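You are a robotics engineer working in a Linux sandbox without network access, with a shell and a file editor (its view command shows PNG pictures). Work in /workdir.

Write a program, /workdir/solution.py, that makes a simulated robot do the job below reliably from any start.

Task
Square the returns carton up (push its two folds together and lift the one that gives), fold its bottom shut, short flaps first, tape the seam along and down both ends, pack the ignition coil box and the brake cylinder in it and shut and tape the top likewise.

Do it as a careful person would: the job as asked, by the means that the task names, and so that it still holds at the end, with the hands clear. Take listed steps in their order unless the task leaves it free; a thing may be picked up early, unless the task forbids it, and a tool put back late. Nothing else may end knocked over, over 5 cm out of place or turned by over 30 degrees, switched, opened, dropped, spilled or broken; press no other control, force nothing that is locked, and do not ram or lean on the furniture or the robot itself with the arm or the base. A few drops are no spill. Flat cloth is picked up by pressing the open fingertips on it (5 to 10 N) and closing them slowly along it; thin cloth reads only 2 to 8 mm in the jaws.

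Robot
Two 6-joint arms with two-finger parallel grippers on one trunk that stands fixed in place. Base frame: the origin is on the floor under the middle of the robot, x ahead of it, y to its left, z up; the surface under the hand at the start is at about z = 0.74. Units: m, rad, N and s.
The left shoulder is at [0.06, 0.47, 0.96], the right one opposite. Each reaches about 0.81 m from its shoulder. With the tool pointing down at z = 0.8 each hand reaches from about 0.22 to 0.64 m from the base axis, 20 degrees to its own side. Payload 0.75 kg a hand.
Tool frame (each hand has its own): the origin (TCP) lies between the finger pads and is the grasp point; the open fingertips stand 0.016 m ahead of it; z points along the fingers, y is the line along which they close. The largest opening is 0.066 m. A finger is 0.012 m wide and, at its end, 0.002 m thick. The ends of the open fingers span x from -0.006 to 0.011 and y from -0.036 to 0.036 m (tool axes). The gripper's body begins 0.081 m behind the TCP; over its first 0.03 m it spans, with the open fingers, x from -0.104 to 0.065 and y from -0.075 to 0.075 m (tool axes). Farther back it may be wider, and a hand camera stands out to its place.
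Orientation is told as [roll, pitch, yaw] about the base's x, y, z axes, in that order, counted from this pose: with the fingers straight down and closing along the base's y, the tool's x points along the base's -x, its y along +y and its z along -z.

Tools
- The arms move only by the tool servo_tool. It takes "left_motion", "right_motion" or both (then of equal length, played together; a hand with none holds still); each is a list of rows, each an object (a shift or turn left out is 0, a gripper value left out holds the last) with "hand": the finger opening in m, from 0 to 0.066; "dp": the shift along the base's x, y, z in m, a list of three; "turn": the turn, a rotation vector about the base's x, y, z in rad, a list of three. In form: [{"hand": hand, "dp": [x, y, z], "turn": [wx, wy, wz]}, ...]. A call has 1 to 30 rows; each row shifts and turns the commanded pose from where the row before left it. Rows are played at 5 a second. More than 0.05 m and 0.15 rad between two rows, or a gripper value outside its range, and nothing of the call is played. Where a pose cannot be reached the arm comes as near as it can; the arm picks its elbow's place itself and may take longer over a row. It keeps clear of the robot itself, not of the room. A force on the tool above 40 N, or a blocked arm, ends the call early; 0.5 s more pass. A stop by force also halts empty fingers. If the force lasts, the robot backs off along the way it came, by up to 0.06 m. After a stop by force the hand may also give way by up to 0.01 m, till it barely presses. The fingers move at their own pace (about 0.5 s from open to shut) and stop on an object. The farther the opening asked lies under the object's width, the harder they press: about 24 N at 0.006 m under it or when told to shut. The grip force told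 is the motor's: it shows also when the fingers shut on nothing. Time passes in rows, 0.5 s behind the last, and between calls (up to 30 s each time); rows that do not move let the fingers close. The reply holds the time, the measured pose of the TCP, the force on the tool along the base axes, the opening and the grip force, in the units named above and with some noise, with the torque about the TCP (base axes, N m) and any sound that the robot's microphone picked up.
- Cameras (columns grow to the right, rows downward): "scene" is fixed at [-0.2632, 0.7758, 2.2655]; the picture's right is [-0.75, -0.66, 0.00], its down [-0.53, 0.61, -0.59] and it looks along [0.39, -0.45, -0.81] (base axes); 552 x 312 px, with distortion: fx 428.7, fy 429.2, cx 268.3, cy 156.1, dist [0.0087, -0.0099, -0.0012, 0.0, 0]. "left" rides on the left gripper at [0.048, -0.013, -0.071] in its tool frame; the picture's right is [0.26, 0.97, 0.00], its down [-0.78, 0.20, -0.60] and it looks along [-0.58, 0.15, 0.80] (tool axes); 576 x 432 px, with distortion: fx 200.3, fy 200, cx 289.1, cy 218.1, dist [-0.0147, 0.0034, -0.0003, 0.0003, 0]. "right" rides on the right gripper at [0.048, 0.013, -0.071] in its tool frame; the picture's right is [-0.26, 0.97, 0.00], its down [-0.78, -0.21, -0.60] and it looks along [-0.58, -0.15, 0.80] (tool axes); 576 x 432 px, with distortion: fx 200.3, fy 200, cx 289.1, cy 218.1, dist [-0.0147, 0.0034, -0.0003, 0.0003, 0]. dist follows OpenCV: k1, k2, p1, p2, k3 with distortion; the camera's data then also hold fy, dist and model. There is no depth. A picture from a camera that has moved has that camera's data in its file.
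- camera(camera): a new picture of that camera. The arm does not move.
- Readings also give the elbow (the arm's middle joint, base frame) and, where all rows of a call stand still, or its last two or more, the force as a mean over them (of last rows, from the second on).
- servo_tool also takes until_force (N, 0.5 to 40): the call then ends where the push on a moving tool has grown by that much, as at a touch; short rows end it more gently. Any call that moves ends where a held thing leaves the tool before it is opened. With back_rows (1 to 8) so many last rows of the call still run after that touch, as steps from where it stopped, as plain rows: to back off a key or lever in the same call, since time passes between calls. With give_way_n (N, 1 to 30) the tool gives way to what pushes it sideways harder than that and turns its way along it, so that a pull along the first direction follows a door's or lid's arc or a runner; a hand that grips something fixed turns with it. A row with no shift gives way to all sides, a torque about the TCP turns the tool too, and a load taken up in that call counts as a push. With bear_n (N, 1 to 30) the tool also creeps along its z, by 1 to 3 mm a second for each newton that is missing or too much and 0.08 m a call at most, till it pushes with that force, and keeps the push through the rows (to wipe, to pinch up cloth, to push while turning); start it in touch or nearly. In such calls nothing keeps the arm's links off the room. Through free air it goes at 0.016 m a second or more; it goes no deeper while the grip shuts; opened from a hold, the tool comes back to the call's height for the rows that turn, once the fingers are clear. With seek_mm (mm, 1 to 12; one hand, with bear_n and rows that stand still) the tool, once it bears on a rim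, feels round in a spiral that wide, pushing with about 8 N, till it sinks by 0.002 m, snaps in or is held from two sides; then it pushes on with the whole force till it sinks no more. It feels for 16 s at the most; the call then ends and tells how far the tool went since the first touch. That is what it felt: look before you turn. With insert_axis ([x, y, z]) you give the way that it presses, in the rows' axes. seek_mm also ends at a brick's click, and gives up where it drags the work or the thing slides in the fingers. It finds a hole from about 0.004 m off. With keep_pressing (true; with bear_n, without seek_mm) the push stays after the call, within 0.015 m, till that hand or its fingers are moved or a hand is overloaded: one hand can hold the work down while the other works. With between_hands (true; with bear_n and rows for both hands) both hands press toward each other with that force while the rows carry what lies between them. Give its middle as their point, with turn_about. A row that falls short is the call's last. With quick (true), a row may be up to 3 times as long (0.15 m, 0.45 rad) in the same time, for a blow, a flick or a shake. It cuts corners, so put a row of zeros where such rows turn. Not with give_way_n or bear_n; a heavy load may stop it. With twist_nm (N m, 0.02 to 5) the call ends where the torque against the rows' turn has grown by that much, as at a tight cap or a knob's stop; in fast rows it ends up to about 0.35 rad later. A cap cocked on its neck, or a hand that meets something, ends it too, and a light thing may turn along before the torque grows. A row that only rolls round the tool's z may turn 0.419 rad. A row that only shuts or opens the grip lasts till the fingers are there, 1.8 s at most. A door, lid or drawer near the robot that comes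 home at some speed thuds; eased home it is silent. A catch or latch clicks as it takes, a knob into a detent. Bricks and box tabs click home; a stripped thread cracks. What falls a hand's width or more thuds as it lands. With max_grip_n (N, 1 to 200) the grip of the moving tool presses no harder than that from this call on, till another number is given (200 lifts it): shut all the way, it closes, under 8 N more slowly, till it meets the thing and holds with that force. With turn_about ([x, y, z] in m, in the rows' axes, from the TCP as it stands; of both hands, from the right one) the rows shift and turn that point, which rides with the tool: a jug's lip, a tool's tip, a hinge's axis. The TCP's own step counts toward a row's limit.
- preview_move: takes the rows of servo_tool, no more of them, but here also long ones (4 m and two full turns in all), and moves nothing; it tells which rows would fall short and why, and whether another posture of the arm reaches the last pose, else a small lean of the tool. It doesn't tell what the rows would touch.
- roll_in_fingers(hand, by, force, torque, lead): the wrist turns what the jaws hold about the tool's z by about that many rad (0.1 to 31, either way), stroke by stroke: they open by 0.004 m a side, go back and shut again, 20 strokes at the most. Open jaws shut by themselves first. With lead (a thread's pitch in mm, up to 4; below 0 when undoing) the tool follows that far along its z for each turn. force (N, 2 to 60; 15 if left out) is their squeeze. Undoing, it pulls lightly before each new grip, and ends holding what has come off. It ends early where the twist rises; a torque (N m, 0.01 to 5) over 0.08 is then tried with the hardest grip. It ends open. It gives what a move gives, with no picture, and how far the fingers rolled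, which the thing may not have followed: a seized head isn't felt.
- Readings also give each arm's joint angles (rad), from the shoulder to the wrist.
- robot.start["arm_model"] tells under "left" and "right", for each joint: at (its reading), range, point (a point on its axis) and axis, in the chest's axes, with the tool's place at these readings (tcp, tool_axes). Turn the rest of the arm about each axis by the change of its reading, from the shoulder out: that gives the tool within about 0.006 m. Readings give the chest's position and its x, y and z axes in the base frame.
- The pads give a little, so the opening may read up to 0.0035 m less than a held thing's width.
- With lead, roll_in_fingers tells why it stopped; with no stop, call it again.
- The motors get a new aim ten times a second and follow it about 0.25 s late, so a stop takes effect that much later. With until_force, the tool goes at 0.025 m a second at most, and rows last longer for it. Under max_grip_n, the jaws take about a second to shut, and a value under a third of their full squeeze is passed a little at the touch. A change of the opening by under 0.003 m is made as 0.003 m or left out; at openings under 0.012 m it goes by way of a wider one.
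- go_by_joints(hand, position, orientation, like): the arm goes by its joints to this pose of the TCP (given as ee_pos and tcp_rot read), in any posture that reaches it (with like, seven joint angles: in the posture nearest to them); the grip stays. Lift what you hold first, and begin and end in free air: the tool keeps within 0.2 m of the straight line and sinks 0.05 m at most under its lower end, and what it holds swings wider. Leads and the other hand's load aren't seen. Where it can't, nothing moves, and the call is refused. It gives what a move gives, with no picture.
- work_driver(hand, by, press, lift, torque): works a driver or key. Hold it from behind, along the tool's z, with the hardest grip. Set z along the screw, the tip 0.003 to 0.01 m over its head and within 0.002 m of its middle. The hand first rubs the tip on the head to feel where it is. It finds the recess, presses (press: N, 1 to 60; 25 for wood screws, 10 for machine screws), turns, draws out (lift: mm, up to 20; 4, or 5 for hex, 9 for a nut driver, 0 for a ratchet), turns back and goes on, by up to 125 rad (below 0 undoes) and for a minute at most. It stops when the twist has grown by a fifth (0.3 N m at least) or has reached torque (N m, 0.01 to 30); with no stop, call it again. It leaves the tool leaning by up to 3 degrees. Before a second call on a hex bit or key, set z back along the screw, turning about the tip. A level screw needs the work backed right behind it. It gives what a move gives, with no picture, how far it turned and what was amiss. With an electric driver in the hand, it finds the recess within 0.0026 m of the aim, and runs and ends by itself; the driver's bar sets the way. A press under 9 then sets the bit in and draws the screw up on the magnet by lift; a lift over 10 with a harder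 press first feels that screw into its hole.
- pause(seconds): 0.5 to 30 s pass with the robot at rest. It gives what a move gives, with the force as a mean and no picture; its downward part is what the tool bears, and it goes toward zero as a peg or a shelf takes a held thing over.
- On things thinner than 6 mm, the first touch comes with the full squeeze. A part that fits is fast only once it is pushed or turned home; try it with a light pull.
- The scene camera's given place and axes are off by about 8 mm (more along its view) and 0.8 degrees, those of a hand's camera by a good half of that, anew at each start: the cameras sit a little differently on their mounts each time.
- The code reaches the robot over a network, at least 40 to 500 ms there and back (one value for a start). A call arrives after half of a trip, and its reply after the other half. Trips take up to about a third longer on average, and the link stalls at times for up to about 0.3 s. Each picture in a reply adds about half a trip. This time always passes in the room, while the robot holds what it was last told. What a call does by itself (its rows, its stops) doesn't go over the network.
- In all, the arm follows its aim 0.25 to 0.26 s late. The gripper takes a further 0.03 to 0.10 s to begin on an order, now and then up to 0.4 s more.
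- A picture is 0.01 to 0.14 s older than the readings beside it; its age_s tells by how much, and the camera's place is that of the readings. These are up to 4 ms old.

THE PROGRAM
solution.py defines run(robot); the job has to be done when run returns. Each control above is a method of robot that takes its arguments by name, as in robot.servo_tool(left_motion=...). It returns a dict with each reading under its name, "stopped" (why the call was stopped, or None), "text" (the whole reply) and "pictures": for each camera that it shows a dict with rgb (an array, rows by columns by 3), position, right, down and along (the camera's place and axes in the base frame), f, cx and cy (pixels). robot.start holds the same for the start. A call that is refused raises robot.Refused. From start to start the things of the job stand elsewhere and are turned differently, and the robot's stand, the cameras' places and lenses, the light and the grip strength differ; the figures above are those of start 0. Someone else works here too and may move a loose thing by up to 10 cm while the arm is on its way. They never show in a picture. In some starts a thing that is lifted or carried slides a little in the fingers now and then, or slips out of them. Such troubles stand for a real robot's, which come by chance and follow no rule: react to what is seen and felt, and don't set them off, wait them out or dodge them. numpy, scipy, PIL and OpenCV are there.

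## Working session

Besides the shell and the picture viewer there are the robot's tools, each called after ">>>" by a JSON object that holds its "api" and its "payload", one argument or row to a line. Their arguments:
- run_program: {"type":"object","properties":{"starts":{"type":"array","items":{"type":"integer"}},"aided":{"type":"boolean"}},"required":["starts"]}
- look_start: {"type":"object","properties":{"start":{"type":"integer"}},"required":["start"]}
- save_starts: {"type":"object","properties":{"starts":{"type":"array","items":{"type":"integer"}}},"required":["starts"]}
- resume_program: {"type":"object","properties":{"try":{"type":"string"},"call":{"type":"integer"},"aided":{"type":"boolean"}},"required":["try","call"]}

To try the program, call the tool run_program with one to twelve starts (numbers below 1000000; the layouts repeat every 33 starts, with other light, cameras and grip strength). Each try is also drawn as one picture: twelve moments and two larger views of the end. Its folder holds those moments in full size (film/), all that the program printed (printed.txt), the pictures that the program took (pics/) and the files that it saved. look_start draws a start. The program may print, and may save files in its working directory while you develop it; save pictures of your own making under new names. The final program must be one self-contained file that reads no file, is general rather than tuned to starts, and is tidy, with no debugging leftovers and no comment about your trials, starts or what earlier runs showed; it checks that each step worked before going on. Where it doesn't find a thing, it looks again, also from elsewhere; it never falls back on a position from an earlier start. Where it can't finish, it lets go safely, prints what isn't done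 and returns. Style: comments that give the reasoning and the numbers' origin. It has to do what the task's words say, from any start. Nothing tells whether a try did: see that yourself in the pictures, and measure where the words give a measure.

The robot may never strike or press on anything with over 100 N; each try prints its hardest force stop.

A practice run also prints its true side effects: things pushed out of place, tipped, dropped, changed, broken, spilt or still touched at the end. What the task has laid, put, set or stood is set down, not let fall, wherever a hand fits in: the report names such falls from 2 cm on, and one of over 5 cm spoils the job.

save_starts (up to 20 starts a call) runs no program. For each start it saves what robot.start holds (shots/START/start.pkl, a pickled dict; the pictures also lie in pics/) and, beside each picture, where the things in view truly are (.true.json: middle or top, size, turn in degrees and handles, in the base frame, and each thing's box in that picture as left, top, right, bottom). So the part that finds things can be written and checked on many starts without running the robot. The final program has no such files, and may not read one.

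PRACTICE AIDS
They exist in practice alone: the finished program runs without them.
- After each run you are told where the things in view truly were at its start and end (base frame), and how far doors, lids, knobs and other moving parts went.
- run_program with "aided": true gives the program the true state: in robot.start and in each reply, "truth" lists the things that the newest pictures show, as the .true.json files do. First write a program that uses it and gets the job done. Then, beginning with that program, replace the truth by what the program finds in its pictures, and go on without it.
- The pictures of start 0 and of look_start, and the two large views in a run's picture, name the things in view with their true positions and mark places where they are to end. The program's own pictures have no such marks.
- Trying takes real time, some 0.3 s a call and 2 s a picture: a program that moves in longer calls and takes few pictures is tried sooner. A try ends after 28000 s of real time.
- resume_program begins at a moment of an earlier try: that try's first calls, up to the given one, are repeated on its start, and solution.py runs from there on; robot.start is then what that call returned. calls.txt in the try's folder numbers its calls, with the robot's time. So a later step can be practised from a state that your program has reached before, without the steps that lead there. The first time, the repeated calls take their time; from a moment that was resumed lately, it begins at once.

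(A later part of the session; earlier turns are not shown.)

```bash
cd /workdir; cat src/p1_arm.py
```

```text
import contextlib
import copy
import functools
import itertools
import math
import re

import cv2
import numpy as np
from scipy.ndimage import map_coordinates
from scipy.optimize import minimize
from scipy.spatial.transform import Rotation

# ---------------------------------------------------------------------------------------------- geometry

rad, norm = np.radians, np.linalg.norm


def V(*values):
    return np.array(values, float)


X, Y, Z = np.eye(3)
DOWN = np.diag([-1., 1, -1])  # the tool's axes at roll = pitch = yaw = 0


def unit(v):
    return v / norm(v)


def turn(w):
    return cv2.Rodrigues(np.array(w, float))[0]


def turn_between(A, B):
    return Rotation.from_matrix(B @ A.T).as_rotvec()


def about(axis, degrees):
    return turn(axis * rad(degrees))


def heading(azimuth, elevation):
    """The unit vector with these angles in degrees: azimuth from x toward y, elevation upward."""
    a, e = rad(azimuth), rad(elevation)
    return V(math.cos(a) * math.cos(e), math.sin(a) * math.cos(e), math.sin(e))


def frame(z, x):
    """Axes with this z, and with an x as near to the given one as can be."""
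    z = unit(z)
    x = unit(x - z * (x @ z))
    return np.column_stack([x, np.cross(z, x), z])


def between(a, b, share):
    """A pose is a pair (place, axes)."""
    return a[0] + (b[0] - a[0]) * share, turn(turn_between(a[1], b[1]) * share) @ a[1]


def shifted(pose, shift):
    return pose[0] + shift, pose[1]


def backed(pose, distance):
    return shifted(pose, -distance * pose[1][:, 2])


def chain(a, b):
    return a[0] + a[1] @ b[0], a[1] @ b[1]


def inverse(pose):
    return -pose[1].T @ pose[0], pose[1].T


def steps_needed(a, b, shift, angle):
    return int(max(norm(b[0] - a[0]) / shift, norm(turn_between(a[1], b[1])) / angle)) + 1


def stack(rows):
    return tuple(np.array(column) for column in zip(*rows))


def block(low, high):
    return (V(*low) + high) / 2, np.eye(3), (V(*high) - low) / 2


def corners(box):
    return box[0] + (V(*itertools.product((-1, 1), repeat=3)) * box[2]) @ box[1].T


def box_distance(points, boxes):
    """From each point to each box. Boxes are (middles, axes, half sizes)."""
    middle, axes, half = boxes
    out = abs(np.einsum('nbi,bij->nbj', points[:, None] - middle, axes)) - half
    return norm(np.maximum(out, 0), axis=2) + np.minimum(out.max(2), 0)


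class Trouble(Exception):
    """A step did not work and may be tried again; the text says why."""


class GiveUp(Exception):
    """A step has been tried as often as is worth while."""


# ---------------------------------------------------------------------------------------------- one arm

LEFT, RIGHT = 'left', 'right'
SIDE = {LEFT: 1, RIGHT: -1}
TIP, OPEN = .016, .066
# Link lengths and joint ranges as in robot.start['arm_model']. The third of the seven readings never moves.
UPPER, UPPER_BEND, FORE, HAND = math.hypot(.3, .05955), math.atan2(.05955, .3), .3, .1999
Q_MIN, Q_MAX = V(-3.054, -1.815, .035, -3.054, -1.832, -3.054), V(3.054, 1.221, 3.106, 3.054, 2.199, 3.054)


class Arm:
    """Kinematics. 'Told' poses are what the motors say; true ones include the errors found by calibrate()."""

    # How large the errors may be: joint zeros, shoulder shift and tilt, camera shift and turn on its mount.
    SPREAD = V(.012, .012, .012, .04, .02, .05, *[.004] * 3, *[.005] * 3, *[.005] * 3, *[.007] * 3)

    STIFFNESS = V(140, 280, 280, 110, 130, 50)  # N m a rad, from the forces read at known lags

    def __init__(self, hand):
        self.side = SIDE[hand]
        self.shoulder = V(.06, .47 * self.side, .96)
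        self.error = np.zeros(18)

    def links(self, q):
        """The told TCP, tool axes, elbow and wrist."""
        m = -self.side
        base = turn(Z * m * q[0])
        elbow = self.shoulder + base @ V(math.sin(q[1] + UPPER_BEND), 0, math.cos(q[1] + UPPER_BEND)) * UPPER
        fore = base @ turn(Y * (q[1] + q[2]))
        wrist = elbow + fore[:, 2] * FORE
        R = fore @ turn(Z * m * q[3]) @ turn(Y * q[4]) @ turn(Z * m * q[5])
        return wrist + R[:, 2] * HAND, R, elbow, wrist

    def told(self, q):
        return self.links(q)[:2]

    def true(self, q, error=None):
        e = self.error if error is None else error
        p, R = self.told(q + e[:6])
        tilt = turn(e[9:12])
        return self.shoulder + e[6:9] + tilt @ (p - self.shoulder), tilt @ R

    def camera(self, q, mount, error=None):
        e = self.error if error is None else error
        p, R = self.true(q, e)
        return p + R @ (mount[0] + e[12:15]), R @ turn(e[15:18]) @ mount[1]

    def joints(self, pose):
        """The readings that put the tool truly at this pose, or None. The wrist always stays bent the way it
        starts, as the servo cannot pass through a straight wrist."""
        m, back = -self.side, turn(-self.error[9:12])
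        R = back @ pose[1]
        w = back @ (pose[0] - self.shoulder - self.error[6:9]) - R[:, 2] * HAND
        d = norm(w)
        if not .1 < d < UPPER + FORE - .002:
            return None
        swing, slope = math.atan2(w[1], w[0]), math.atan2(math.hypot(w[0], w[1]), w[2])
        upper = slope - math.acos((UPPER ** 2 + d ** 2 - FORE ** 2) / (2 * UPPER * d))
        fore = slope + math.acos((FORE ** 2 + d ** 2 - UPPER ** 2) / (2 * FORE * d))
        W = (turn(Z * swing) @ turn(Y * fore)).T @ R
        q = V(m * swing, upper - UPPER_BEND, fore - upper + UPPER_BEND, m * math.atan2(W[1, 2], W[0, 2]),
              math.acos(np.clip(W[2, 2], -1, 1)), m * math.atan2(W[2, 1], -W[2, 0])) - self.error[:6]
        return q if (q > Q_MIN + .02).all() and (q < Q_MAX - .02).all() and q[2] > .4 and q[4] > .08 else None

    def spare(self, pose):
        """By how much the pose is within reach; a joint's 0.1 rad count as 0.01 m."""
        q = self.joints(pose)
        if q is None:
            return -1
        return min(UPPER + FORE - norm(self.links(q + self.error[:6])[3] - self.shoulder), *np.r_[q - Q_MIN, Q_MAX - q, q[4]] / 10)

    def give(self, q):
        """How far each joint sags below its command and how far friction lets it trail (rad). Both grow with
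        the weight's lever; the factors are a fit of readings against commands in free air."""
        p, _, elbow, wrist = self.links(q)
        outward = heading(np.degrees(-self.side * q[0]), 0)
        e, w, t = ((point - self.shoulder) @ outward for point in (elbow, wrist, p))
        lever = .8 * e + 1.2 * w + .4 * t
        sag = V(0, .0223 * lever, .0168 * (w - e + .4 * (t - e)), 0, .0075 * (t - w), 0)
        return sag, V(.0028, .003 + .0127 * abs(lever), .0071, .0023, .0033, 0)

    def yielding(self, q, force, point):
        """How far the joints' springs bend when the tool pushes with this force at this point of its own."""
        def place(q):
            p, R = self.told(q)
            return p + R @ point
        return (np.array([place(q + 1e-4 * d) for d in np.eye(6)]) - place(q)) @ force / 1e-4 / self.STIFFNESS

    def balls(self, q, width):
        """Balls (middles, radii) that fill the gripper and the forearm."""
        p, R = self.true(q)
        _, _, elbow, wrist = self.links(q + self.error[:6])
        rows = [(0, s * (width / 2 + y), z, r) for s in (1, -1)
                for y, z, r in ((0, .010, .006), (.003, -.004, .011), (.007, -.024, .018), (.01, -.055, .027))]
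        rows += [(0, y, -.096, .022) for y in (-.056, -.02, .02, .056)] + [(0, 0, z, .04) for z in (-.13, -.17, -.21)]
        rows += [(-.045, 0, -.122, .034), (-.075, 0, -.122, .034), (.048, -.013 * self.side, -.09, .022)]
        rows = np.array(rows)
        fore = np.linspace(wrist, elbow, 7)[1:]
        return np.vstack([p + rows[:, :3] @ R.T, fore]), np.r_[rows[:, 3], [.045] * 6]


# ---------------------------------------------------------------------------------------------- both arms

class Hands:
    """Moves the tools along true poses. The servo takes steps from its last command, so that command is kept
    here (sent), beside the pose that is wanted (aim). The joints are springs: the lag of the tool behind its
    aim tells how hard it presses, about 1.2 N a mm downward and 0.6 N a mm sideways."""

    def __init__(self, robot):
        self.robot, self.reply = robot, robot.start
        self.arm = {h: Arm(h) for h in SIDE}
        self.q, self.lead, self.sent, self.aim, self.push, self.heard = {}, {}, {}, {}, {}, ''
        self.holding = set()  # the hands that are meant to have something between their fingers
        self.nose = {h: Z * TIP for h in SIDE}  # the point that pushes, in the tool's axes
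        self.burden = {h: (0 * Z, 0 * Z) for h in SIDE}  # the force that bears a held thing, and its middle
        for h in SIDE:
            self.take_over(h)

    def joints(self, h):
        return np.delete(self.reply[h + '_joint angles'], 2)

    def pose(self, h):
        return self.arm[h].true(self.joints(h))

    def width(self, h):
        return self.reply[h + '_width']

    def lag(self, h):
        return self.pose(h)[0] - self.aim[h][0]

    def take_over(self, h, stopped=False):
        """Goes on from where the arm is. A stop sets the command there too; else it lies above by the sag."""
        arm, q = self.arm[h], self.joints(h)
        self.q[h], self.aim[h], self.lead[h], self.push[h] = q, self.pose(h), np.zeros(6), np.zeros(3)
        self.sent[h] = arm.told(q if stopped else q - arm.give(q)[0])

    def call(self, tool, **arguments):
        reply = getattr(self.robot, tool)(**arguments)
        if tool != 'camera':  # a picture comes without readings
            self.reply, self.heard = reply, self.heard + reply['text']
        return reply

    def commands(self, h, path, push):
        """For each pose the command that gets the tool there against sag and friction, while its push goes
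        evenly over into the given one."""
        arm, q, lead, out = self.arm[h], self.q[h], self.lead[h], []
        for pose, force in zip(path, np.linspace(self.push[h], push, len(path) + 1)[1:]):
            new = arm.joints(pose)
            if new is None or abs(new - q).max() > 1.2:
                raise Trouble(f'the {h} hand cannot reach {np.round(pose[0], 2)}')
            sag, friction = arm.give(new)
            q, lead = new, np.clip(lead + 6 * (new - q), -friction, friction)
            bend = sum(arm.yielding(q, *load) for load in ((force, self.nose[h]), self.burden[h]) if load[0].any())
            out.append((arm.told(q + lead - sag + bend), q, lead, pose, force))
        return out

    def send(self, commands, grip, options):
        """Sends the commands as rows within the servo's limits. The servo also stops where it thinks that a held
        thing has left the fingers; if they only brushed something or still hold it, both hands go on."""
        rows, before = [dict(self.sent)], dict(self.sent)
        for i in range(len(next(iter(commands.values())))):
            last = rows[-1]
            n = max(steps_needed(last[h], commands[h][i], .048, .145) for h in commands)
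            rows += [{h: between(last[h], commands[h][i], (k + 1) / n) for h in commands} for k in range(n)]
        for first in range(1, len(rows), 30):
            motions = {h + '_motion': [] for h in commands}
            for row, h in itertools.product(rows[first:first + 30], commands):
                motions[h + '_motion'].append({'dp': (row[h][0] - self.sent[h][0]).tolist(),
                                               'turn': turn_between(self.sent[h][1], row[h][1]).tolist()})
                self.sent[h] = row[h]
            for h in grip if first == 1 else ():
                motions[h + '_motion'][0]['hand'] = float(grip[h])
            reply = self.call('servo_tool', **motions, **options)
            if reply['stopped'] or 'as far as the arm can' in reply['text']:
                kept = dict(self.aim), dict(self.push)
                for h in SIDE if reply['stopped'] else commands:
                    self.take_over(h, bool(reply['stopped']))
                left = re.search(r'row (\d+) \((\w+) hand\): the held thing left', reply['stopped'] or '')
                if not left or left[2] in self.holding and self.width(left[2]) < .012:
                    raise Trouble(f"a move was cut short ({reply['stopped'] or 'out of reach'})")
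                self.aim, self.push = kept
                rest = rows[min(first + int(left[1]) - 1, len(rows) - 1):]
                return self.send({h: [row.get(h, before[h]) for row in rest] for h in SIDE}, {}, options)

    def play(self, paths, grip=None, push=None, free=False, **options):
        """Plays the hands' paths in step. free says that they end touching nothing, so that what lag is left
        can be taken out of the next command."""
        count = max(map(len, paths.values()))
        push = {h: np.zeros(3) if free else self.push[h] for h in paths} | (push or {})
        plans = {h: self.commands(h, path + path[-1:] * (count - len(path)), push[h]) for h, path in paths.items()}
        self.send({h: [entry[0] for entry in plan] for h, plan in plans.items()}, grip or {}, options)
        for h, plan in plans.items():
            _, self.q[h], self.lead[h], self.aim[h], self.push[h] = plan[-1]
        for h in paths if free else ():
            off = turn_between(self.aim[h][1], self.pose(h)[1])
            self.sent[h] = self.sent[h][0] + .7 * self.lag(h), turn(.7 * off) @ self.sent[h][1]

    def through(self, ways, step=.03, **options):
        """Straight lines through each hand's poses, at most step a row."""
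        paths = {h: [self.aim[h]] for h in ways}
        for i in range(max(map(len, ways.values()))):
            ends = {h: (paths[h][-1], way[min(i, len(way) - 1)]) for h, way in ways.items()}
            n = max(steps_needed(a, b, step, min(.12, 8 * step)) for a, b in ends.values())
            for h, (a, b) in ends.items():
                paths[h] += [between(a, b, (k + 1) / n) for k in range(n)]
        self.play({h: path[1:] for h, path in paths.items()}, **options)

    def to(self, poses, step=.03, **options):
        self.through({h: [pose] for h, pose in poses.items()}, step, **options)

    def by(self, shifts, step=.03, **options):
        self.to({h: shifted(self.aim[h], shift) for h, shift in shifts.items()}, step, **options)

    def hold(self, hands, rows=2, **options):
        self.play({h: [self.aim[h]] * rows for h in hands}, **options)

    def grip(self, widths, rows=3, **options):
        self.hold(widths, rows, grip=widths, **options)

    def press(self, push, rows=4):
        self.hold(push, rows, push=push)

    def touch(self, hands, direction=-Z, reach=.015):
        """Goes on in short steps till each tool stays behind, and makes that place its aim."""
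        free = {h: self.lag(h) @ direction for h in hands}
        for _ in range(round(reach / .0025)):
            self.by({h: .0025 * direction for h in free})
            for h in [h for h in free if self.lag(h) @ direction < free[h] - .003]:
                self.aim[h] = shifted(self.aim[h], direction * (self.lag(h) @ direction))
                self.q[h] = self.arm[h].joints(self.aim[h])
                del free[h]
            if not free:
                return
        raise Trouble('a hand met nothing where it should have touched')

    def settle(self, hands, within=.001):
        """Takes out what lag friction has left in free air."""
        for _ in range(4):
            if max(norm(self.lag(h)) for h in hands) > within:
                self.hold(hands, 1, free=True)

    def sweep(self, h, start, end):
        """Joint angles evenly from start to end, close enough for one row each."""
        n = 1 + int(abs(end - start).max() / .13)
        while True:
            qs = np.linspace(start, end, n + 1)
            poses = [self.arm[h].told(q) for q in qs]
            if all(steps_needed(a, b, .04, .135) == 1 for a, b in zip(poses, poses[1:])):
                return list(qs[1:])
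            n += 1 + n // 5
```

```bash
cd /workdir; cat src/p9_job.py; cat dev/harness.py
```

```text
# ---------------------------------------------------------------------------------------------- the job

class Job(Parts):
    """Each step looks at its work and either finds it done (True) or does the next thing to it."""

    def persist(self, step, *arguments, tries=5):
        troubles = []
        for _ in range(tries):
            try:
                if step(*arguments):
                    return
            except Trouble as trouble:
                troubles.append(str(trouble))
                LOG('!! TROUBLE', step.__name__, trouble)
                self.retreat()
                if troubles.count(str(trouble)) == 3:
                    break
        raise GiveUp(troubles[-1] if troubles else 'it does not come out right')

    def get_bearings(self, leans):
        self.find_flat_carton(next(leans))
        self.survey(self.calibrate())
        return True

    def middle_spot(self):
        """Where both arms reach all of the standing carton alike."""
        return V(max(.335, self.table.near_edge() + .1), 0, 0)

    def clear_table(self, part):
        """Gets the part out of the way of the flat carton and of the left hand, which takes the carton low down."""
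        self.see_thing(LEFT, part, [PARTS_AREA])
        flats = [(*carton.pose(), V(.16, .235, .1)) for carton in (self.carton, Carton(*self.flat_spot()))]
        lane = block((0, -1, 0), (self.middle_spot()[0] + .115, .35, 1))
        if box_distance(outline_points(part.box()), stack([lane, flats[1]])).min() > -.008:
            return True
        self.move_aside(part, stack([lane, *flats]))

    def square_up(self, heights):
        fold = self.see_carton(*(self.carton.but(fold=angle) for angle in (2, 25, 48, 70, 88, 105))).state[4]
        if fold > 80:
            return True
        if fold > 12:
            return self.overfold()
        self.carton.state[4], spot = 2, self.flat_spot()
        if self.stands_at(spot, .018):
            self.open_flat(next(heights))
        else:
            self.drag_flat(spot)

    def stand_up(self, shut):
        """Stands the carton with an open end up. The bottom's flaps are those that faced the robot at the start."""
        spot = self.carton.state[[0, 1, 3]]
        c = self.see_carton(self.carton, *(Carton(*spot, False, 90, *ends) for ends in {(shut, 0), (0, shut)}))
        if c.standing and c.state[9:].max() < 45:
            return True
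        self.carry(self.middle_spot(), -180 if c.standing else 90)

    def long_flaps(self, *angles):
        c = self.see_carton(self.carton, *(self.carton.but(long=angle) for angle in angles))
        return c.state[[9 + FAR, 9 + NEAR]]

    def crease_flaps(self):
        """Long flaps that stay upright have jammed on the short ones, which are then folded anew."""
        angles = self.long_flaps(-27, 0, 25, 40, 54)
        if angles.min() > 46:
            return True
        if not self.stands_at(self.middle_spot(), .035):
            return self.carry(self.middle_spot())
        if angles.max() < 15:
            self.fold_short_flaps()
            if self.see_carton(self.carton, self.carton.but(short=0)).state[[9 + R_END, 9 + L_END]].min() < 75:
                return False
        self.fold_long_flaps()

    def spread_flaps(self):
        return self.long_flaps(0, -14, -27).max() < -16 or self.fold_long_flaps(-1)

    def pack(self, part, y, limit):
        """The parts lie crosswise near the middle, where the short flaps swing past them."""
        p, R = self.see_carton().pose()
        if self.see_packed(part):
            if abs((part.pose()[0] - p) @ R[:, 1]) + abs(part.pose()[1][:, 0] @ R[:, 1]) * part.bounds[2][0] < limit:
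                return True
        else:
            self.see_thing(LEFT, part, [PARTS_AREA])
        plan = self.plan(part, [(0, V(*(p + R @ V(x, y, 0))[:2], self.carton.state[3])) for x in (-.013, .013)])
        if plan:
            self.move_part(part, *plan)
        elif self.in_carton(part.spot):
            return True
        else:
            self.move_aside(part, stack([(p, R, V(.17, .17, .2))]))

    def place_for_taping(self):
        now, spot = self.see_carton().state[[0, 1, 3]], self.taping_spot()
        return self.stands_at(spot, .03) and self.reach_to_spare(now) > self.reach_to_spare(spot) / 2 or self.carry(spot)

    def ready_gun(self):
        """Brings the gun's pivot into the range in which the arm reaches and the jaws hold it stiffly."""
        if RIGHT not in self.holding:
            self.take_gun()
            self.tilt_gun()
        self.see_grasp()
        off = self.grasp[0] - PIVOT
        if off < 10 and self.reach_to_spare(self.carton.state[[0, 1, 3]], self.grasp) > 0:
            return True
        self.gun_aside()
        self.tilt = np.clip(self.tilt - off, 45, 90)
        if off > 0:
            self.hang_gun()
        self.tilt_gun()

    def lay_strip(self):
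        if RIGHT in self.holding:
            self.gun_aside()
        shut = self.long_flaps(54, 90).min() > 80
        if self.reach_to_spare(self.carton.state[[0, 1, 3]]) < 0:
            return True
        self.persist(self.ready_gun)
        if not shut:
            return self.tack()
        self.tape_seam()
        return True

    def return_gun(self):
        if RIGHT not in self.holding:
            self.see_gun()
            if self.gun.roll == 0 and norm((self.gun.spot - self.gun_place) * V(1, 1, .002)) < .04:
                return True
            self.take_gun()
            self.tilt_gun()
        self.park(LEFT)
        self.put_gun_back()

    def seal(self):
        """Shuts and tapes the end that is up."""
        if RIGHT in self.holding:
            self.persist(self.return_gun)
        if self.carton.state[9:].min() > 80 and self.long_flaps(54, 90).min() > 80:
            if not self.tape_gaps():
                return True
        else:
            self.persist(self.crease_flaps, tries=6)
        self.persist(self.place_for_taping)
        self.persist(self.lay_strip, tries=7)
        self.persist(self.return_gun)

    def steps(self):
        """What is to be done, the step that does it, its arguments, and how often it may look and act."""
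        return [('finding the things', self.get_bearings, [itertools.cycle((0, -15, 15))], 3),
                ('making room beside the carton', self.clear_table, [self.coil], 7),
                ('making room beside the carton', self.clear_table, [self.brake], 7),
                ('squaring the carton', self.square_up, [itertools.cycle((.0084, .0074, .0094))], 12),
                ('standing it bottom up', self.stand_up, [0], 4),
                ('shutting and taping the bottom', self.seal, [], 4),
                ('turning it upright', self.stand_up, [90], 5),
                ('spreading the top flaps', self.spread_flaps, [], 4),
                ('packing the brake cylinder', self.pack, [self.brake, -.043, .056], 8),
                ('packing the ignition coil box', self.pack, [self.coil, .014, .023], 8),
                ('shutting and taping the top', self.seal, [], 4)]

    def work(self, first=0):
        steps = self.steps()
        for i, (name, step, arguments, tries) in list(enumerate(steps))[first:]:
            self.stage(i, name)
            try:
                self.persist(step, *arguments, tries=tries)
            except GiveUp as trouble:
                print(f'Stopped, since {trouble}. Not done:', ', '.join(dict.fromkeys(entry[0] for entry in steps[i:])))
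                break
        self.stage(len(steps), 'end')
        with contextlib.suppress(Trouble):
            if RIGHT in self.holding:
                self.put_gun_back()
            self.park(*SIDE)

# ======================= development only
import pickle, base64, traceback, time, zlib
np.set_printoptions(suppress=True,precision=4,linewidth=250)
_log=open('log.txt','w'); _n=[0]; _loud=open('loud.txt','w')
def LOG(*a):
    for f in (_log,_loud): f.write(' '.join(str(x) for x in a)+'\n'); f.flush()
def mm(v): return ','.join('%d'%round(1000*x) for x in v)
def TRACE(views,scene,points,edges,miss):
    boxes,poses=scene; _n[0]+=1
    for i,view in enumerate(views[:3]):
        im=view.rgb[:,:,::-1].copy(); k,n,uv,w,free=edges[i]; m=view.pixels(located(boxes,points,k),poses[i])
        for j in range(len(k)):
            cv2.circle(im,tuple(int(round(t)) for t in m[j]),1,((0,255,0) if free[j] else (255,255,0)) if w[j]>0 and abs(miss[i][j])<1.5 else (0,0,255) if free[j] else (255,0,255),-1)
        cv2.imwrite('fit%03d_%d.jpg'%(DEV[0].n,i),im)
DEV=[None,None]; RAW=[]
def SAVE(name,im): cv2.imwrite('%s%03d.jpg'%(name,DEV[0].n),im)
class Dev(Job):
    loud=False; raw=False; hp=None
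    def call(s,tool,**kw):
        r=super().call(tool,**kw); s.n+=1; s.note(r); DEV[1]=r
        x=[l for l in r['text'].split('\n') if l and not l.startswith(('taken','left_','right_','chest','t: ','truth','stops so far')) and (s.raw or 'joints allow' not in l)]
        hp=[l for l in x if l.startswith('hardest press')]
        if hp==s.hp: x=[l for l in x if l not in hp]
        elif hp: s.hp=hp
        if x and all(l.startswith('heard') and 'thud' not in l and 'crack' not in l for l in x): _loud.write('      '+x[0]+'\n')
        elif x: LOG('  NOTE #%d'%s.n,[l.replace('; the commanded pose is now the measured one','').replace(' (the readings are from after the stop)','')[:200] for l in x],*(['w',mm([s.width(h) for h in SIDE])] if r.get('stopped') else []))
        return r
    def play(s,paths,*a,**k):
        try: super().play(paths,*a,**k)
        finally:
            by=[x.name for x in traceback.extract_stack()[:-1] if x.name not in('play','through','to','by','hold','grip','press','w','persist')][-2:]
            o='#%d %s'%(s.n,'>'.join(by))
            for h in [h for h in SIDE if h in paths]: o+=' %s(%s) e%s F%s w%.0f'%(h[0].upper(),mm(s.pose(h)[0]),mm(s.lag(h)),mm(V(*s.reply[h+'_contact_force'])/1000),s.width(h)*1000)
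            if RIGHT in s.holding and RIGHT in paths: o+=s.guntext()
            elif LEFT in s.holding or 'move_part' in by: o+=''.join(' %s(%s)y%d'%(n[0],mm(s.T[n]['centre']),s.T[n]['yaw']) for n in ('ignition coil box','brake cylinder') if n in s.seen)
            else: o+=s.real()
            _loud.write(o+'\n'); _loud.flush()
    def note(s,r):
        t=r.get('truth') or []; s.seen=[x['name'].replace('returns carton ','') for x in t]; s.T.update(zip(s.seen,t))
    def real(s):
        T=s.T; o=''
        if 'left wall' in s.seen and 'right wall' in s.seen:
            a,b=(V(*T[n]['centre']) for n in ('left wall','right wall')); o+=' c(%s) y%.1f'%(mm((a+b)/2),(np.degrees(math.atan2(*(a-b)[1::-1])))%180-90)
        else:
            for n in ('left wall','right wall','back wall'):
                if n in s.seen: o+=' %s(%s)'%(n[0],mm(T[n]['centre'])); break
        for n in ['left wall','right wall','back wall']:
            if n in s.seen: o+=' W%g'%round(T[n]['now'] if n!='back wall' else 180-T[n]['now'],1); break
        for e in ['bottom','top']:
            o+=' '+e[0]+':'+','.join('%s%d'%(w[0],round(T[w+' '+e+' flap']['now'])) for w in ['left','right','front','back'] if w+' '+e+' flap' in s.seen)
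        return o
    def tell(s,hands=(),tag=''):
        o='#%d t%.0f %s'%(s.n,s.reply['t'],tag)
        for h in hands: o+=' %s(%s) e%s F%s w%.0f'%(h[0].upper(),mm(s.pose(h)[0]),mm(s.lag(h)),mm(V(*s.reply[h+'_contact_force'])/1000),s.width(h)*1000)
        LOG(o+s.real())
    def dump(s,v):
        d={k:x for k,x in v.__dict__.items() if k not in('red','yellow','light','card')}; d['T']={k:s.T[k] for k in s.seen}; d['rgb']=cv2.imencode('.png',v.rgb)[1]; d['carton']=s.carton and (s.carton.standing,s.carton.state.copy()); d['things']=dict(s.things); d['by']=[x.name for x in traceback.extract_stack()[-6:-2]]; d['tool']={h:s.pose(h) for h in SIDE}; d['width']={h:s.width(h) for h in SIDE}
        pickle.dump(d,open('view%03d.pkl'%s.n,'wb')); return v
    keep=False
    def picture(s,c):
        v=super().picture(c)
        return s.dump(v) if s.keep else v
    def gunpose(s):
        if 'red tape gun' not in s.seen: return None
        g=s.T['red tape gun']; p,R=s.pose(RIGHT); c=V(*g['centre']); h=V(*g['handles'][0])
        e=unit(c-h); n=unit(np.cross(e,R[:,1])); gx=turn(-n*.1808)@e; return h,np.column_stack([gx,np.cross(n,gx),n])
    def guntext(s):
        g=s.gunpose()
        if g is None: return ' unseen'
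        p,R=chain(inverse(s.pose(RIGHT)),g); o=R.T@(.014*Z-p); r=chain(g,(ROLLER,np.eye(3))); r=chain(inverse(s.top()),r); a=-r[1][:,0]
        return ' p%.1f s%.1f tip %s w%.1f roller %s th%.0f'%(np.degrees(math.atan2(R[0,0],R[2,0])),np.degrees(math.asin(R[1,0])),mm(o),1000*s.width(RIGHT),mm(r[0]),np.degrees(math.atan2(a[2],-a[1])))
    def guntell(s,tag=''): LOG('   gun',tag,s.guntext())
    def model(s,tag=''):
        c=s.carton; LOG('   model',tag,'c(%s) y%.1f W%.1f'%(mm(c.pose()[0]),*c.state[3:5]),np.round(c.state[5:]).astype(int),'| true'+s.real())
    stop=99
    def persist(s,step,*a,**k):
        def w(*a):
            if s.n>s.n0: s.mark(step.__name__)
            return step(*a)
        w.__name__=step.__name__; return super().persist(w,*a,**k)
    def stage(s,i,name):
        LOG('=====',i,name); s.now=i
        if i>=s.stop: s.mark('end'); raise SystemExit
    def mark(s,name):
        if 't' not in DEV[1]: s.call('pause',seconds=.5)
        d={k:v for k,v in s.__dict__.items() if k not in('robot','reply','views','gun','coil','brake','table','way_back')}; d['spots']={k:getattr(s,k).spot for k in ('gun','coil','brake')}; d['cells']=s.table and np.int8([s.table.cells,s.table.top])
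        d['arm']={h:a.error for h,a in s.arm.items()}; d['carton']=s.carton and s.carton.__dict__
        pickle.dump(d,open('mark_%s_%d.pkl'%(name,s.n),'wb')); LOG('-',name,'#%d'%s.n,'t%.0f'%s.reply['t'])
def start_picture(robot): return dict(rgb=np.zeros((8,8,3),np.uint8),position=Z,right=X,down=Y,along=Z,f=1,cx=0,cy=0)
def run(robot):
    s=DEV[0]=Dev(robot); s.n=0; s.T={}; s.note(robot.start)
    if STATE:
        d=pickle.loads(zlib.decompress(base64.b64decode(STATE)))
        for h,e in d.pop('arm').items(): s.arm[h].error=e
        c=d.pop('carton')
        for k,v in d.pop('spots',{}).items(): getattr(s,k).spot=v
        if c: s.carton=Carton(0,0,0); s.carton.__dict__.update(c)
        cells=d.pop('cells',None)
        if cells is not None: s.table=TableMap.__new__(TableMap); s.table.cells,s.table.top=cells[0],cells[1]>0; s.table.points=V(.1,-1.05,TABLE)+.005*np.stack([*np.indices((180,330)),np.zeros((180,330))],-1)
        s.__dict__.update(d)
    s.n0=s.n
    try: main(s)
    except SystemExit: pass
    except Exception: LOG('\n'.join(l for l in traceback.format_exc().split('\n') if '^' not in l and '~~' not in l)[-500:]); s.tell(SIDE)
```

```bash
cd /workdir; cat src/p4_place.py
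```

```text
# ---------------------------------------------------------------------------------------------- moving and looking

PARK = {h: (V(.35, .42 * side, 1.09), DOWN) for h, side in SIDE.items()}

# Middles and spans (x, y, yaw) of the table beside the carton, within the arms' reach.
PARTS_AREA, GUN_AREA = (V(.52, .25, 0), (.28, .23, 90)), (V(.48, -.66, 0), (.23, .2, 60))


class Workplace(Hands):
    """Knows what stands around, finds clear ways through it, and takes pictures."""

    def __init__(self, robot):
        super().__init__(robot)
        self.carton, self.table, self.gun_place, self.casts = None, None, None, {}
        self.gun = Thing('tape gun', .029, GUN)
        self.coil, self.brake = Thing('ignition coil box', 0, COIL_BOX), Thing('brake cylinder', 0, BRAKE_CYLINDER)
        self.load = {h: np.zeros((0, 4)) for h in SIDE}  # balls that fill what a hand holds, in the tool's axes
        # Boxes by name. Till it is seen, the leaflet is taken to stand as near as leaves room for the flat carton.
        self.things = leaflet_boxes((.45, -.15, 0), .4)

    def room(self, carton=True):
        boxes = [TABLE_TOP, *DECK, *self.things.values()]
        return stack(boxes + (list(zip(*self.carton.boards())) if carton and self.carton else []))

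    def balls(self, h, q, width=None):
        middles, radii = self.arm[h].balls(q, self.width(h) if width is None else width)
        p, R = self.arm[h].true(q)
        return np.vstack([middles, p + self.load[h][:, :3] @ R.T]), np.r_[radii, self.load[h][:, 3]]

    def gap(self, h, q, width, room):
        middles, radii = self.arm[h].balls(q, width)
        return (box_distance(middles, room).min(1) - radii).min()

    def clearance(self, h, width=None, carton=True):
        """A function that tells how far the arm at joint angles q is from the room and from the other arm."""
        other = LEFT if h == RIGHT else RIGHT
        room, (others, sizes) = self.room(carton), self.balls(other, self.joints(other))

        def gap(q):
            middles, radii = self.balls(h, q, width)
            apart = (norm(middles[:, None] - others, axis=2) - sizes).min(1) - .01
            return (np.minimum(box_distance(middles, room).min(1), apart) - radii).min()
        return gap

    def travel(self, h, pose, width=None, margin=.025):
        """Goes to the pose by the joints, by way of up to two raised poses if the direct way is not clear."""
        arm, gap = self.arm[h], self.clearance(h, None if width is None else max(width, self.width(h)))
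        start, goal = self.q[h], arm.joints(pose)
        if goal is None:
            raise Trouble(f'the {h} hand cannot reach {np.round(pose[0], 2)}')
        ends = [(arm.true(q)[0], gap(q)) for q in (start, goal)]

        def clear(a, b):  # near an end the way may be as tight as the end itself
            return all(gap(q) > min(margin, *(g - .003 + .2 * norm(arm.true(q)[0] - p) for p, g in ends))
                       for q in self.sweep(h, a, b))

        def raised(pose):
            poses = [shifted(backed(pose, back), Z * up + Y * SIDE[h] * out)
                     for back, up, out in itertools.product((0, .06), (0, .06, .13, .22), (0, .12))]
            return [q for q in map(arm.joints, poses[1:] + [PARK[h]]) if q is not None and gap(q) > margin]

        ways = [[start, goal]]
        if not clear(start, goal):
            firsts = [start] + [q for q in raised(self.aim[h]) if clear(start, q)]
            lasts = [goal] + [q for q in raised(pose) if clear(q, goal)]
            park = arm.joints(PARK[h])
            ways = [[start, a, *c, b, goal] for a in firsts for b in lasts for c in ([], [park])]
            ways.sort(key=lambda way: norm(np.diff(way, axis=0) * V(2, 2, 2, 1, 1, .5), axis=1).sum())
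        for way in ways:
            if all(clear(a, b) for a, b in zip(way[1:-2], way[2:-1])):
                path = [q for a, b in zip(way, way[1:]) if a is not b for q in self.sweep(h, a, b)]
                return self.play({h: [arm.true(q) for q in path + [goal]]},
                                 grip=None if width is None else {h: width}, free=True)
        raise Trouble(f'no clear way for the {h} hand to {np.round(pose[0], 2)}')

    def park(self, *hands):
        for h in hands:
            if norm(self.aim[h][0] - PARK[h][0]) > .01:
                self.travel(h, PARK[h], 0)

    def let_go(self, h):
        self.holding.discard(h)
        self.load[h], self.nose[h], self.burden[h] = np.zeros((0, 4)), Z * TIP, (0 * Z, 0 * Z)

    def retreat(self):
        """After a mishap: takes the pushes off and draws the hands back and up, as far as they can go."""
        for h in SIDE:
            if self.width(h) < .01:
                self.let_go(h)
            with contextlib.suppress(Trouble):
                self.to({h: self.pose(h)}, .01, push={h: 0 * Z})
        for h in SIDE:
            for back, up in ((0, .12), (0, .06)) if h in self.holding else ((.03, .1), (.07, .04), (.04, 0)):
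                with contextlib.suppress(Trouble):
                    self.to({h: shifted(backed(self.aim[h], back), Z * up)}, .015, free=True)
                    break
        for h in [h for h in SIDE if h not in self.holding]:
            with contextlib.suppress(Trouble):
                self.park(h)

    def hiding(self, camera, loads=True):
        """Boxes that hold the parts of the arms that the camera may see."""
        boxes = []
        for h, arm in self.arm.items():
            q, (p, R), spare = self.joints(h), self.pose(h), .001 if h == camera else .008
            parts = [((0, s * (self.width(h) / 2 + half[1] - .003), z), half) for s in (1, -1) for z, half in (
                (.008, (.011, .005, .01)), (-.01, (.017, .009, .01)), (-.03, (.025, .013, .011)), (-.06, (.03, .016, .02)))]
            parts += [(ball[:3], [.85 * ball[3]] * 3) for ball in self.load[h] if loads]
            if h != camera:
                parts += [((0, 0, -.096), (.024, .077, .017)), ((-.02, 0, -.15), (.085, .035, .075))]
                _, _, elbow, wrist = arm.links(q)
                boxes += [((a + b) / 2, frame(b - a, V(.1, .2, 1)), V(.05, .05, norm(b - a) / 2 + .04))
                          for a, b in ((elbow, wrist), (arm.shoulder, elbow))]
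            boxes += [(p + R @ V(*middle), R, V(*half) + spare) for middle, half in parts]
        return boxes

    def picture(self, camera):
        view = View(self.call('camera', camera=camera)['pictures'][camera], self.casts.get(camera))
        view.hidden, self.casts[camera] = self.hiding(camera), view.cast
        if camera in SIDE:
            view.hand, view.q = camera, self.joints(camera)
            p, R = self.arm[camera].told(view.q)
            view.mount = R.T @ (view.pose[0] - p), R.T @ view.pose[1]
            view.pose = self.arm[camera].camera(view.q, view.mount)
        return view

    def viewpoints(self, h, target, distances, elevations, azimuths=range(0, 360, 30)):
        """Joint angles, clear of everything, that put the target in the half of the picture that the fingers
        leave free: that is 5 degrees off the tool's axis, seen from the camera."""
        gap, out = self.clearance(h, 0), []
        for distance, elevation, azimuth, roll in itertools.product(distances, elevations, azimuths, range(0, 360, 40)):
            R = frame(-heading(azimuth, elevation), heading(azimuth + 90, 0)) @ about(Z, roll) @ about(Y, 5)
            q = self.arm[h].joints((target + distance * heading(azimuth, elevation) - R @ V(.048, 0, -.071), R))
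            if q is not None and q[4] > .3 and .6 < q[2] < 2.6 and q[1] > -.8 and abs(q[5]) < 2.7 and abs(q[3]) < 1.8 and gap(q) > .04:
                out.append(q)
        return out

    def look(self, h, target, azimuth, elevation, distance):
        """A picture from about this direction."""
        choice = self.viewpoints(h, target, (distance, distance + .08), (elevation - 10, elevation, elevation + 12),
                                 azimuth + V(-50, -25, 0, 25, 50))
        choice = choice or self.viewpoints(h, target, (distance, distance + .15), (35, 50, 65))
        wish = target + distance * heading(azimuth, elevation)

        def cost(q):
            p, R = self.arm[h].true(q)
            return 10 * norm(p + R @ V(.048, 0, -.071) - wish) + .3 * norm(q - self.q[h]) + abs(R[2, 1])

        for q in sorted(choice, key=cost)[:4]:
            with contextlib.suppress(Trouble):
                self.travel(h, self.arm[h].true(q), 0)
                return self.picture(h)
        raise Trouble(f'the {h} hand cannot look at {np.round(target, 2)}')

    def locate(self, thing, views, near, span, **options):
        others = [*DECK, *self.things.values(), *zip(*self.carton.boards())]
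        return thing.locate(views, near, span, self.table, others, **options)

    def find(self, h, thing, near, span, distance, **options):
        """Two pictures from above, and more from other sides while those do not show the thing."""
        self.things.pop(thing.name, None)
        views, toward = [], np.degrees(math.atan2(*(self.arm[h].shoulder[:2] - near[:2])[::-1]))
        for azimuths in ((-45, 45), (-100, 100)):
            views += [self.look(h, thing.box(near)[0], toward + azimuth, 62, distance) for azimuth in azimuths]
            quality = self.locate(thing, views, near, span, **options)
            LOG('  find', thing.name, thing.spot, round(quality, 2))
            if quality > .4:
                self.things[thing.name] = thing.box()
                return True
        thing.spot = None
        return False

    def see_thing(self, h, thing, areas, **options):
        """Measures it from near by: where it was last seen, else wherever it shows in one of the areas."""
        for area in [None, *areas]:
            if area:
                self.find(h, thing, *area, .42, **options)
            if thing.spot is not None and self.find(h, thing, thing.spot, (.1, .1, 30), .26, **options):
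                return
        raise Trouble(f'the {thing.name} is not found')

    def still_there(self, h, thing):
        """A last look from just above it, as someone may have moved it meanwhile."""
        others = [box for name, box in self.things.items() if name != thing.name]
        view = self.picture(h)
        gains = Match([view], thing.colours, 2, others).covered(placed(thing.pose(), thing.solids))
        quality = gains.sum() / (abs(gains).sum() + 50)
        LOG('  still there', thing.name, round(quality, 2), round(abs(gains).sum()))
        if quality < .3 and abs(gains).sum() > 100:
            raise Trouble(f'the {thing.name} has been moved')

    def find_flat_carton(self, lean):
        """Looks from above in three ways, with the arms out of the fixed camera's way."""
        self.park(*SIDE)
        views = [self.picture('scene'), self.picture(LEFT)]
        for place, pitch in ((V(.3, -.17, 1.13), 0), (V(.33, -.2, 1.13), -22)):
            self.travel(RIGHT, (place, about(X, lean) @ about(Y, pitch) @ DOWN))
            views.append(self.picture(RIGHT))
        self.carton = Carton(.38, -.2, 0)
        self.carton.search(Match(views, [cardboard], 4, DECK), (.2, .25, 40))

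    def calibrate(self):
        """Finds each arm's errors from ten pictures of the flat carton, taken in postures as unlike as can be.
        That brings the hands from 2 to 6 degrees off to within about 2 mm. Gives the pictures."""
        views = []
        for h in (RIGHT, LEFT):
            choice = np.array(self.viewpoints(h, self.carton.pose()[0], (.27, .35, .46), (48, 62, 78)))
            choice, weights = choice[[self.arm[h].true(q)[0][2] > .9 for q in choice]], V(1.5, 1.5, 1.5, 1.5, 1.5, .7)
            chosen = [choice[norm(choice - self.q[h], axis=1).argmin()]]
            while len(chosen) < 10:
                chosen.append(choice[norm((choice[:, None] - chosen) * weights, axis=2).min(1).argmax()])
            while chosen:
                q = chosen.pop(int(np.argmin(norm(chosen - self.q[h], axis=1))))
                self.travel(h, self.arm[h].true(q))
                views.append(self.picture(h))
            self.park(h)

        def scene(x):
            state, errors = self.carton.state.copy(), dict(zip(SIDE, x[3:].reshape(2, -1)))
            state[[0, 1, 3]] = x[:3]
            return self.carton.boards(state), [self.arm[v.hand].camera(v.q, v.mount, errors[v.hand]) for v in views]

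        x, hits = track(views, scene, np.r_[self.carton.state[[0, 1, 3]], np.zeros(36)],
                           np.r_[.03, .03, 6, Arm.SPREAD, Arm.SPREAD], (36, 28, 20, 14, 8, 5, 3, 3))
        LOG('calib', [(int(h.sum()), len(h)) for h in hits], x[:3], *np.round(x[3:].reshape(2, -1) * 1000).astype(int))
        if sum(h.sum() < .5 * len(h) for h in hits) > 1:
            raise Trouble('the flat carton is not found')
        self.carton.state[[0, 1, 3]] = x[:3]
        for h, error in zip(SIDE, x[3:].reshape(2, -1)):
            self.arm[h].error = error
            self.aim[h] = self.arm[h].true(self.q[h])
        for view in views:
            view.pose = self.arm[view.hand].camera(view.q, view.mount)
        return views

    def survey(self, views):
        """Maps the table, and finds the leaflet and where things lie that the hands must keep clear of."""
        views = views + [self.look(h, V(x, y, TABLE), azimuth, 58, .42) for h, x, y, azimuth in (
            (LEFT, .35, .25, 110), (LEFT, .5, .3, 200), (LEFT, .65, .2, 160), (RIGHT, .55, -.35, 215),
            (RIGHT, .45, -.65, 90), (RIGHT, .6, -.65, 170))]
        self.table = TableMap(views)
        self.things = leaflet_boxes(self.table.leaflet())
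        for h, thing, area in ((RIGHT, self.gun, GUN_AREA), (LEFT, self.coil, PARTS_AREA), (LEFT, self.brake, PARTS_AREA)):
            quality = self.locate(thing, views, *area)
            LOG('  survey', thing.name, thing.spot, round(quality, 2))
            if quality < .4 and not self.find(h, thing, *area, .42):
                raise Trouble(f'the {thing.name} is not found')
            self.things[thing.name] = thing.box()
        self.park(*SIDE)
```

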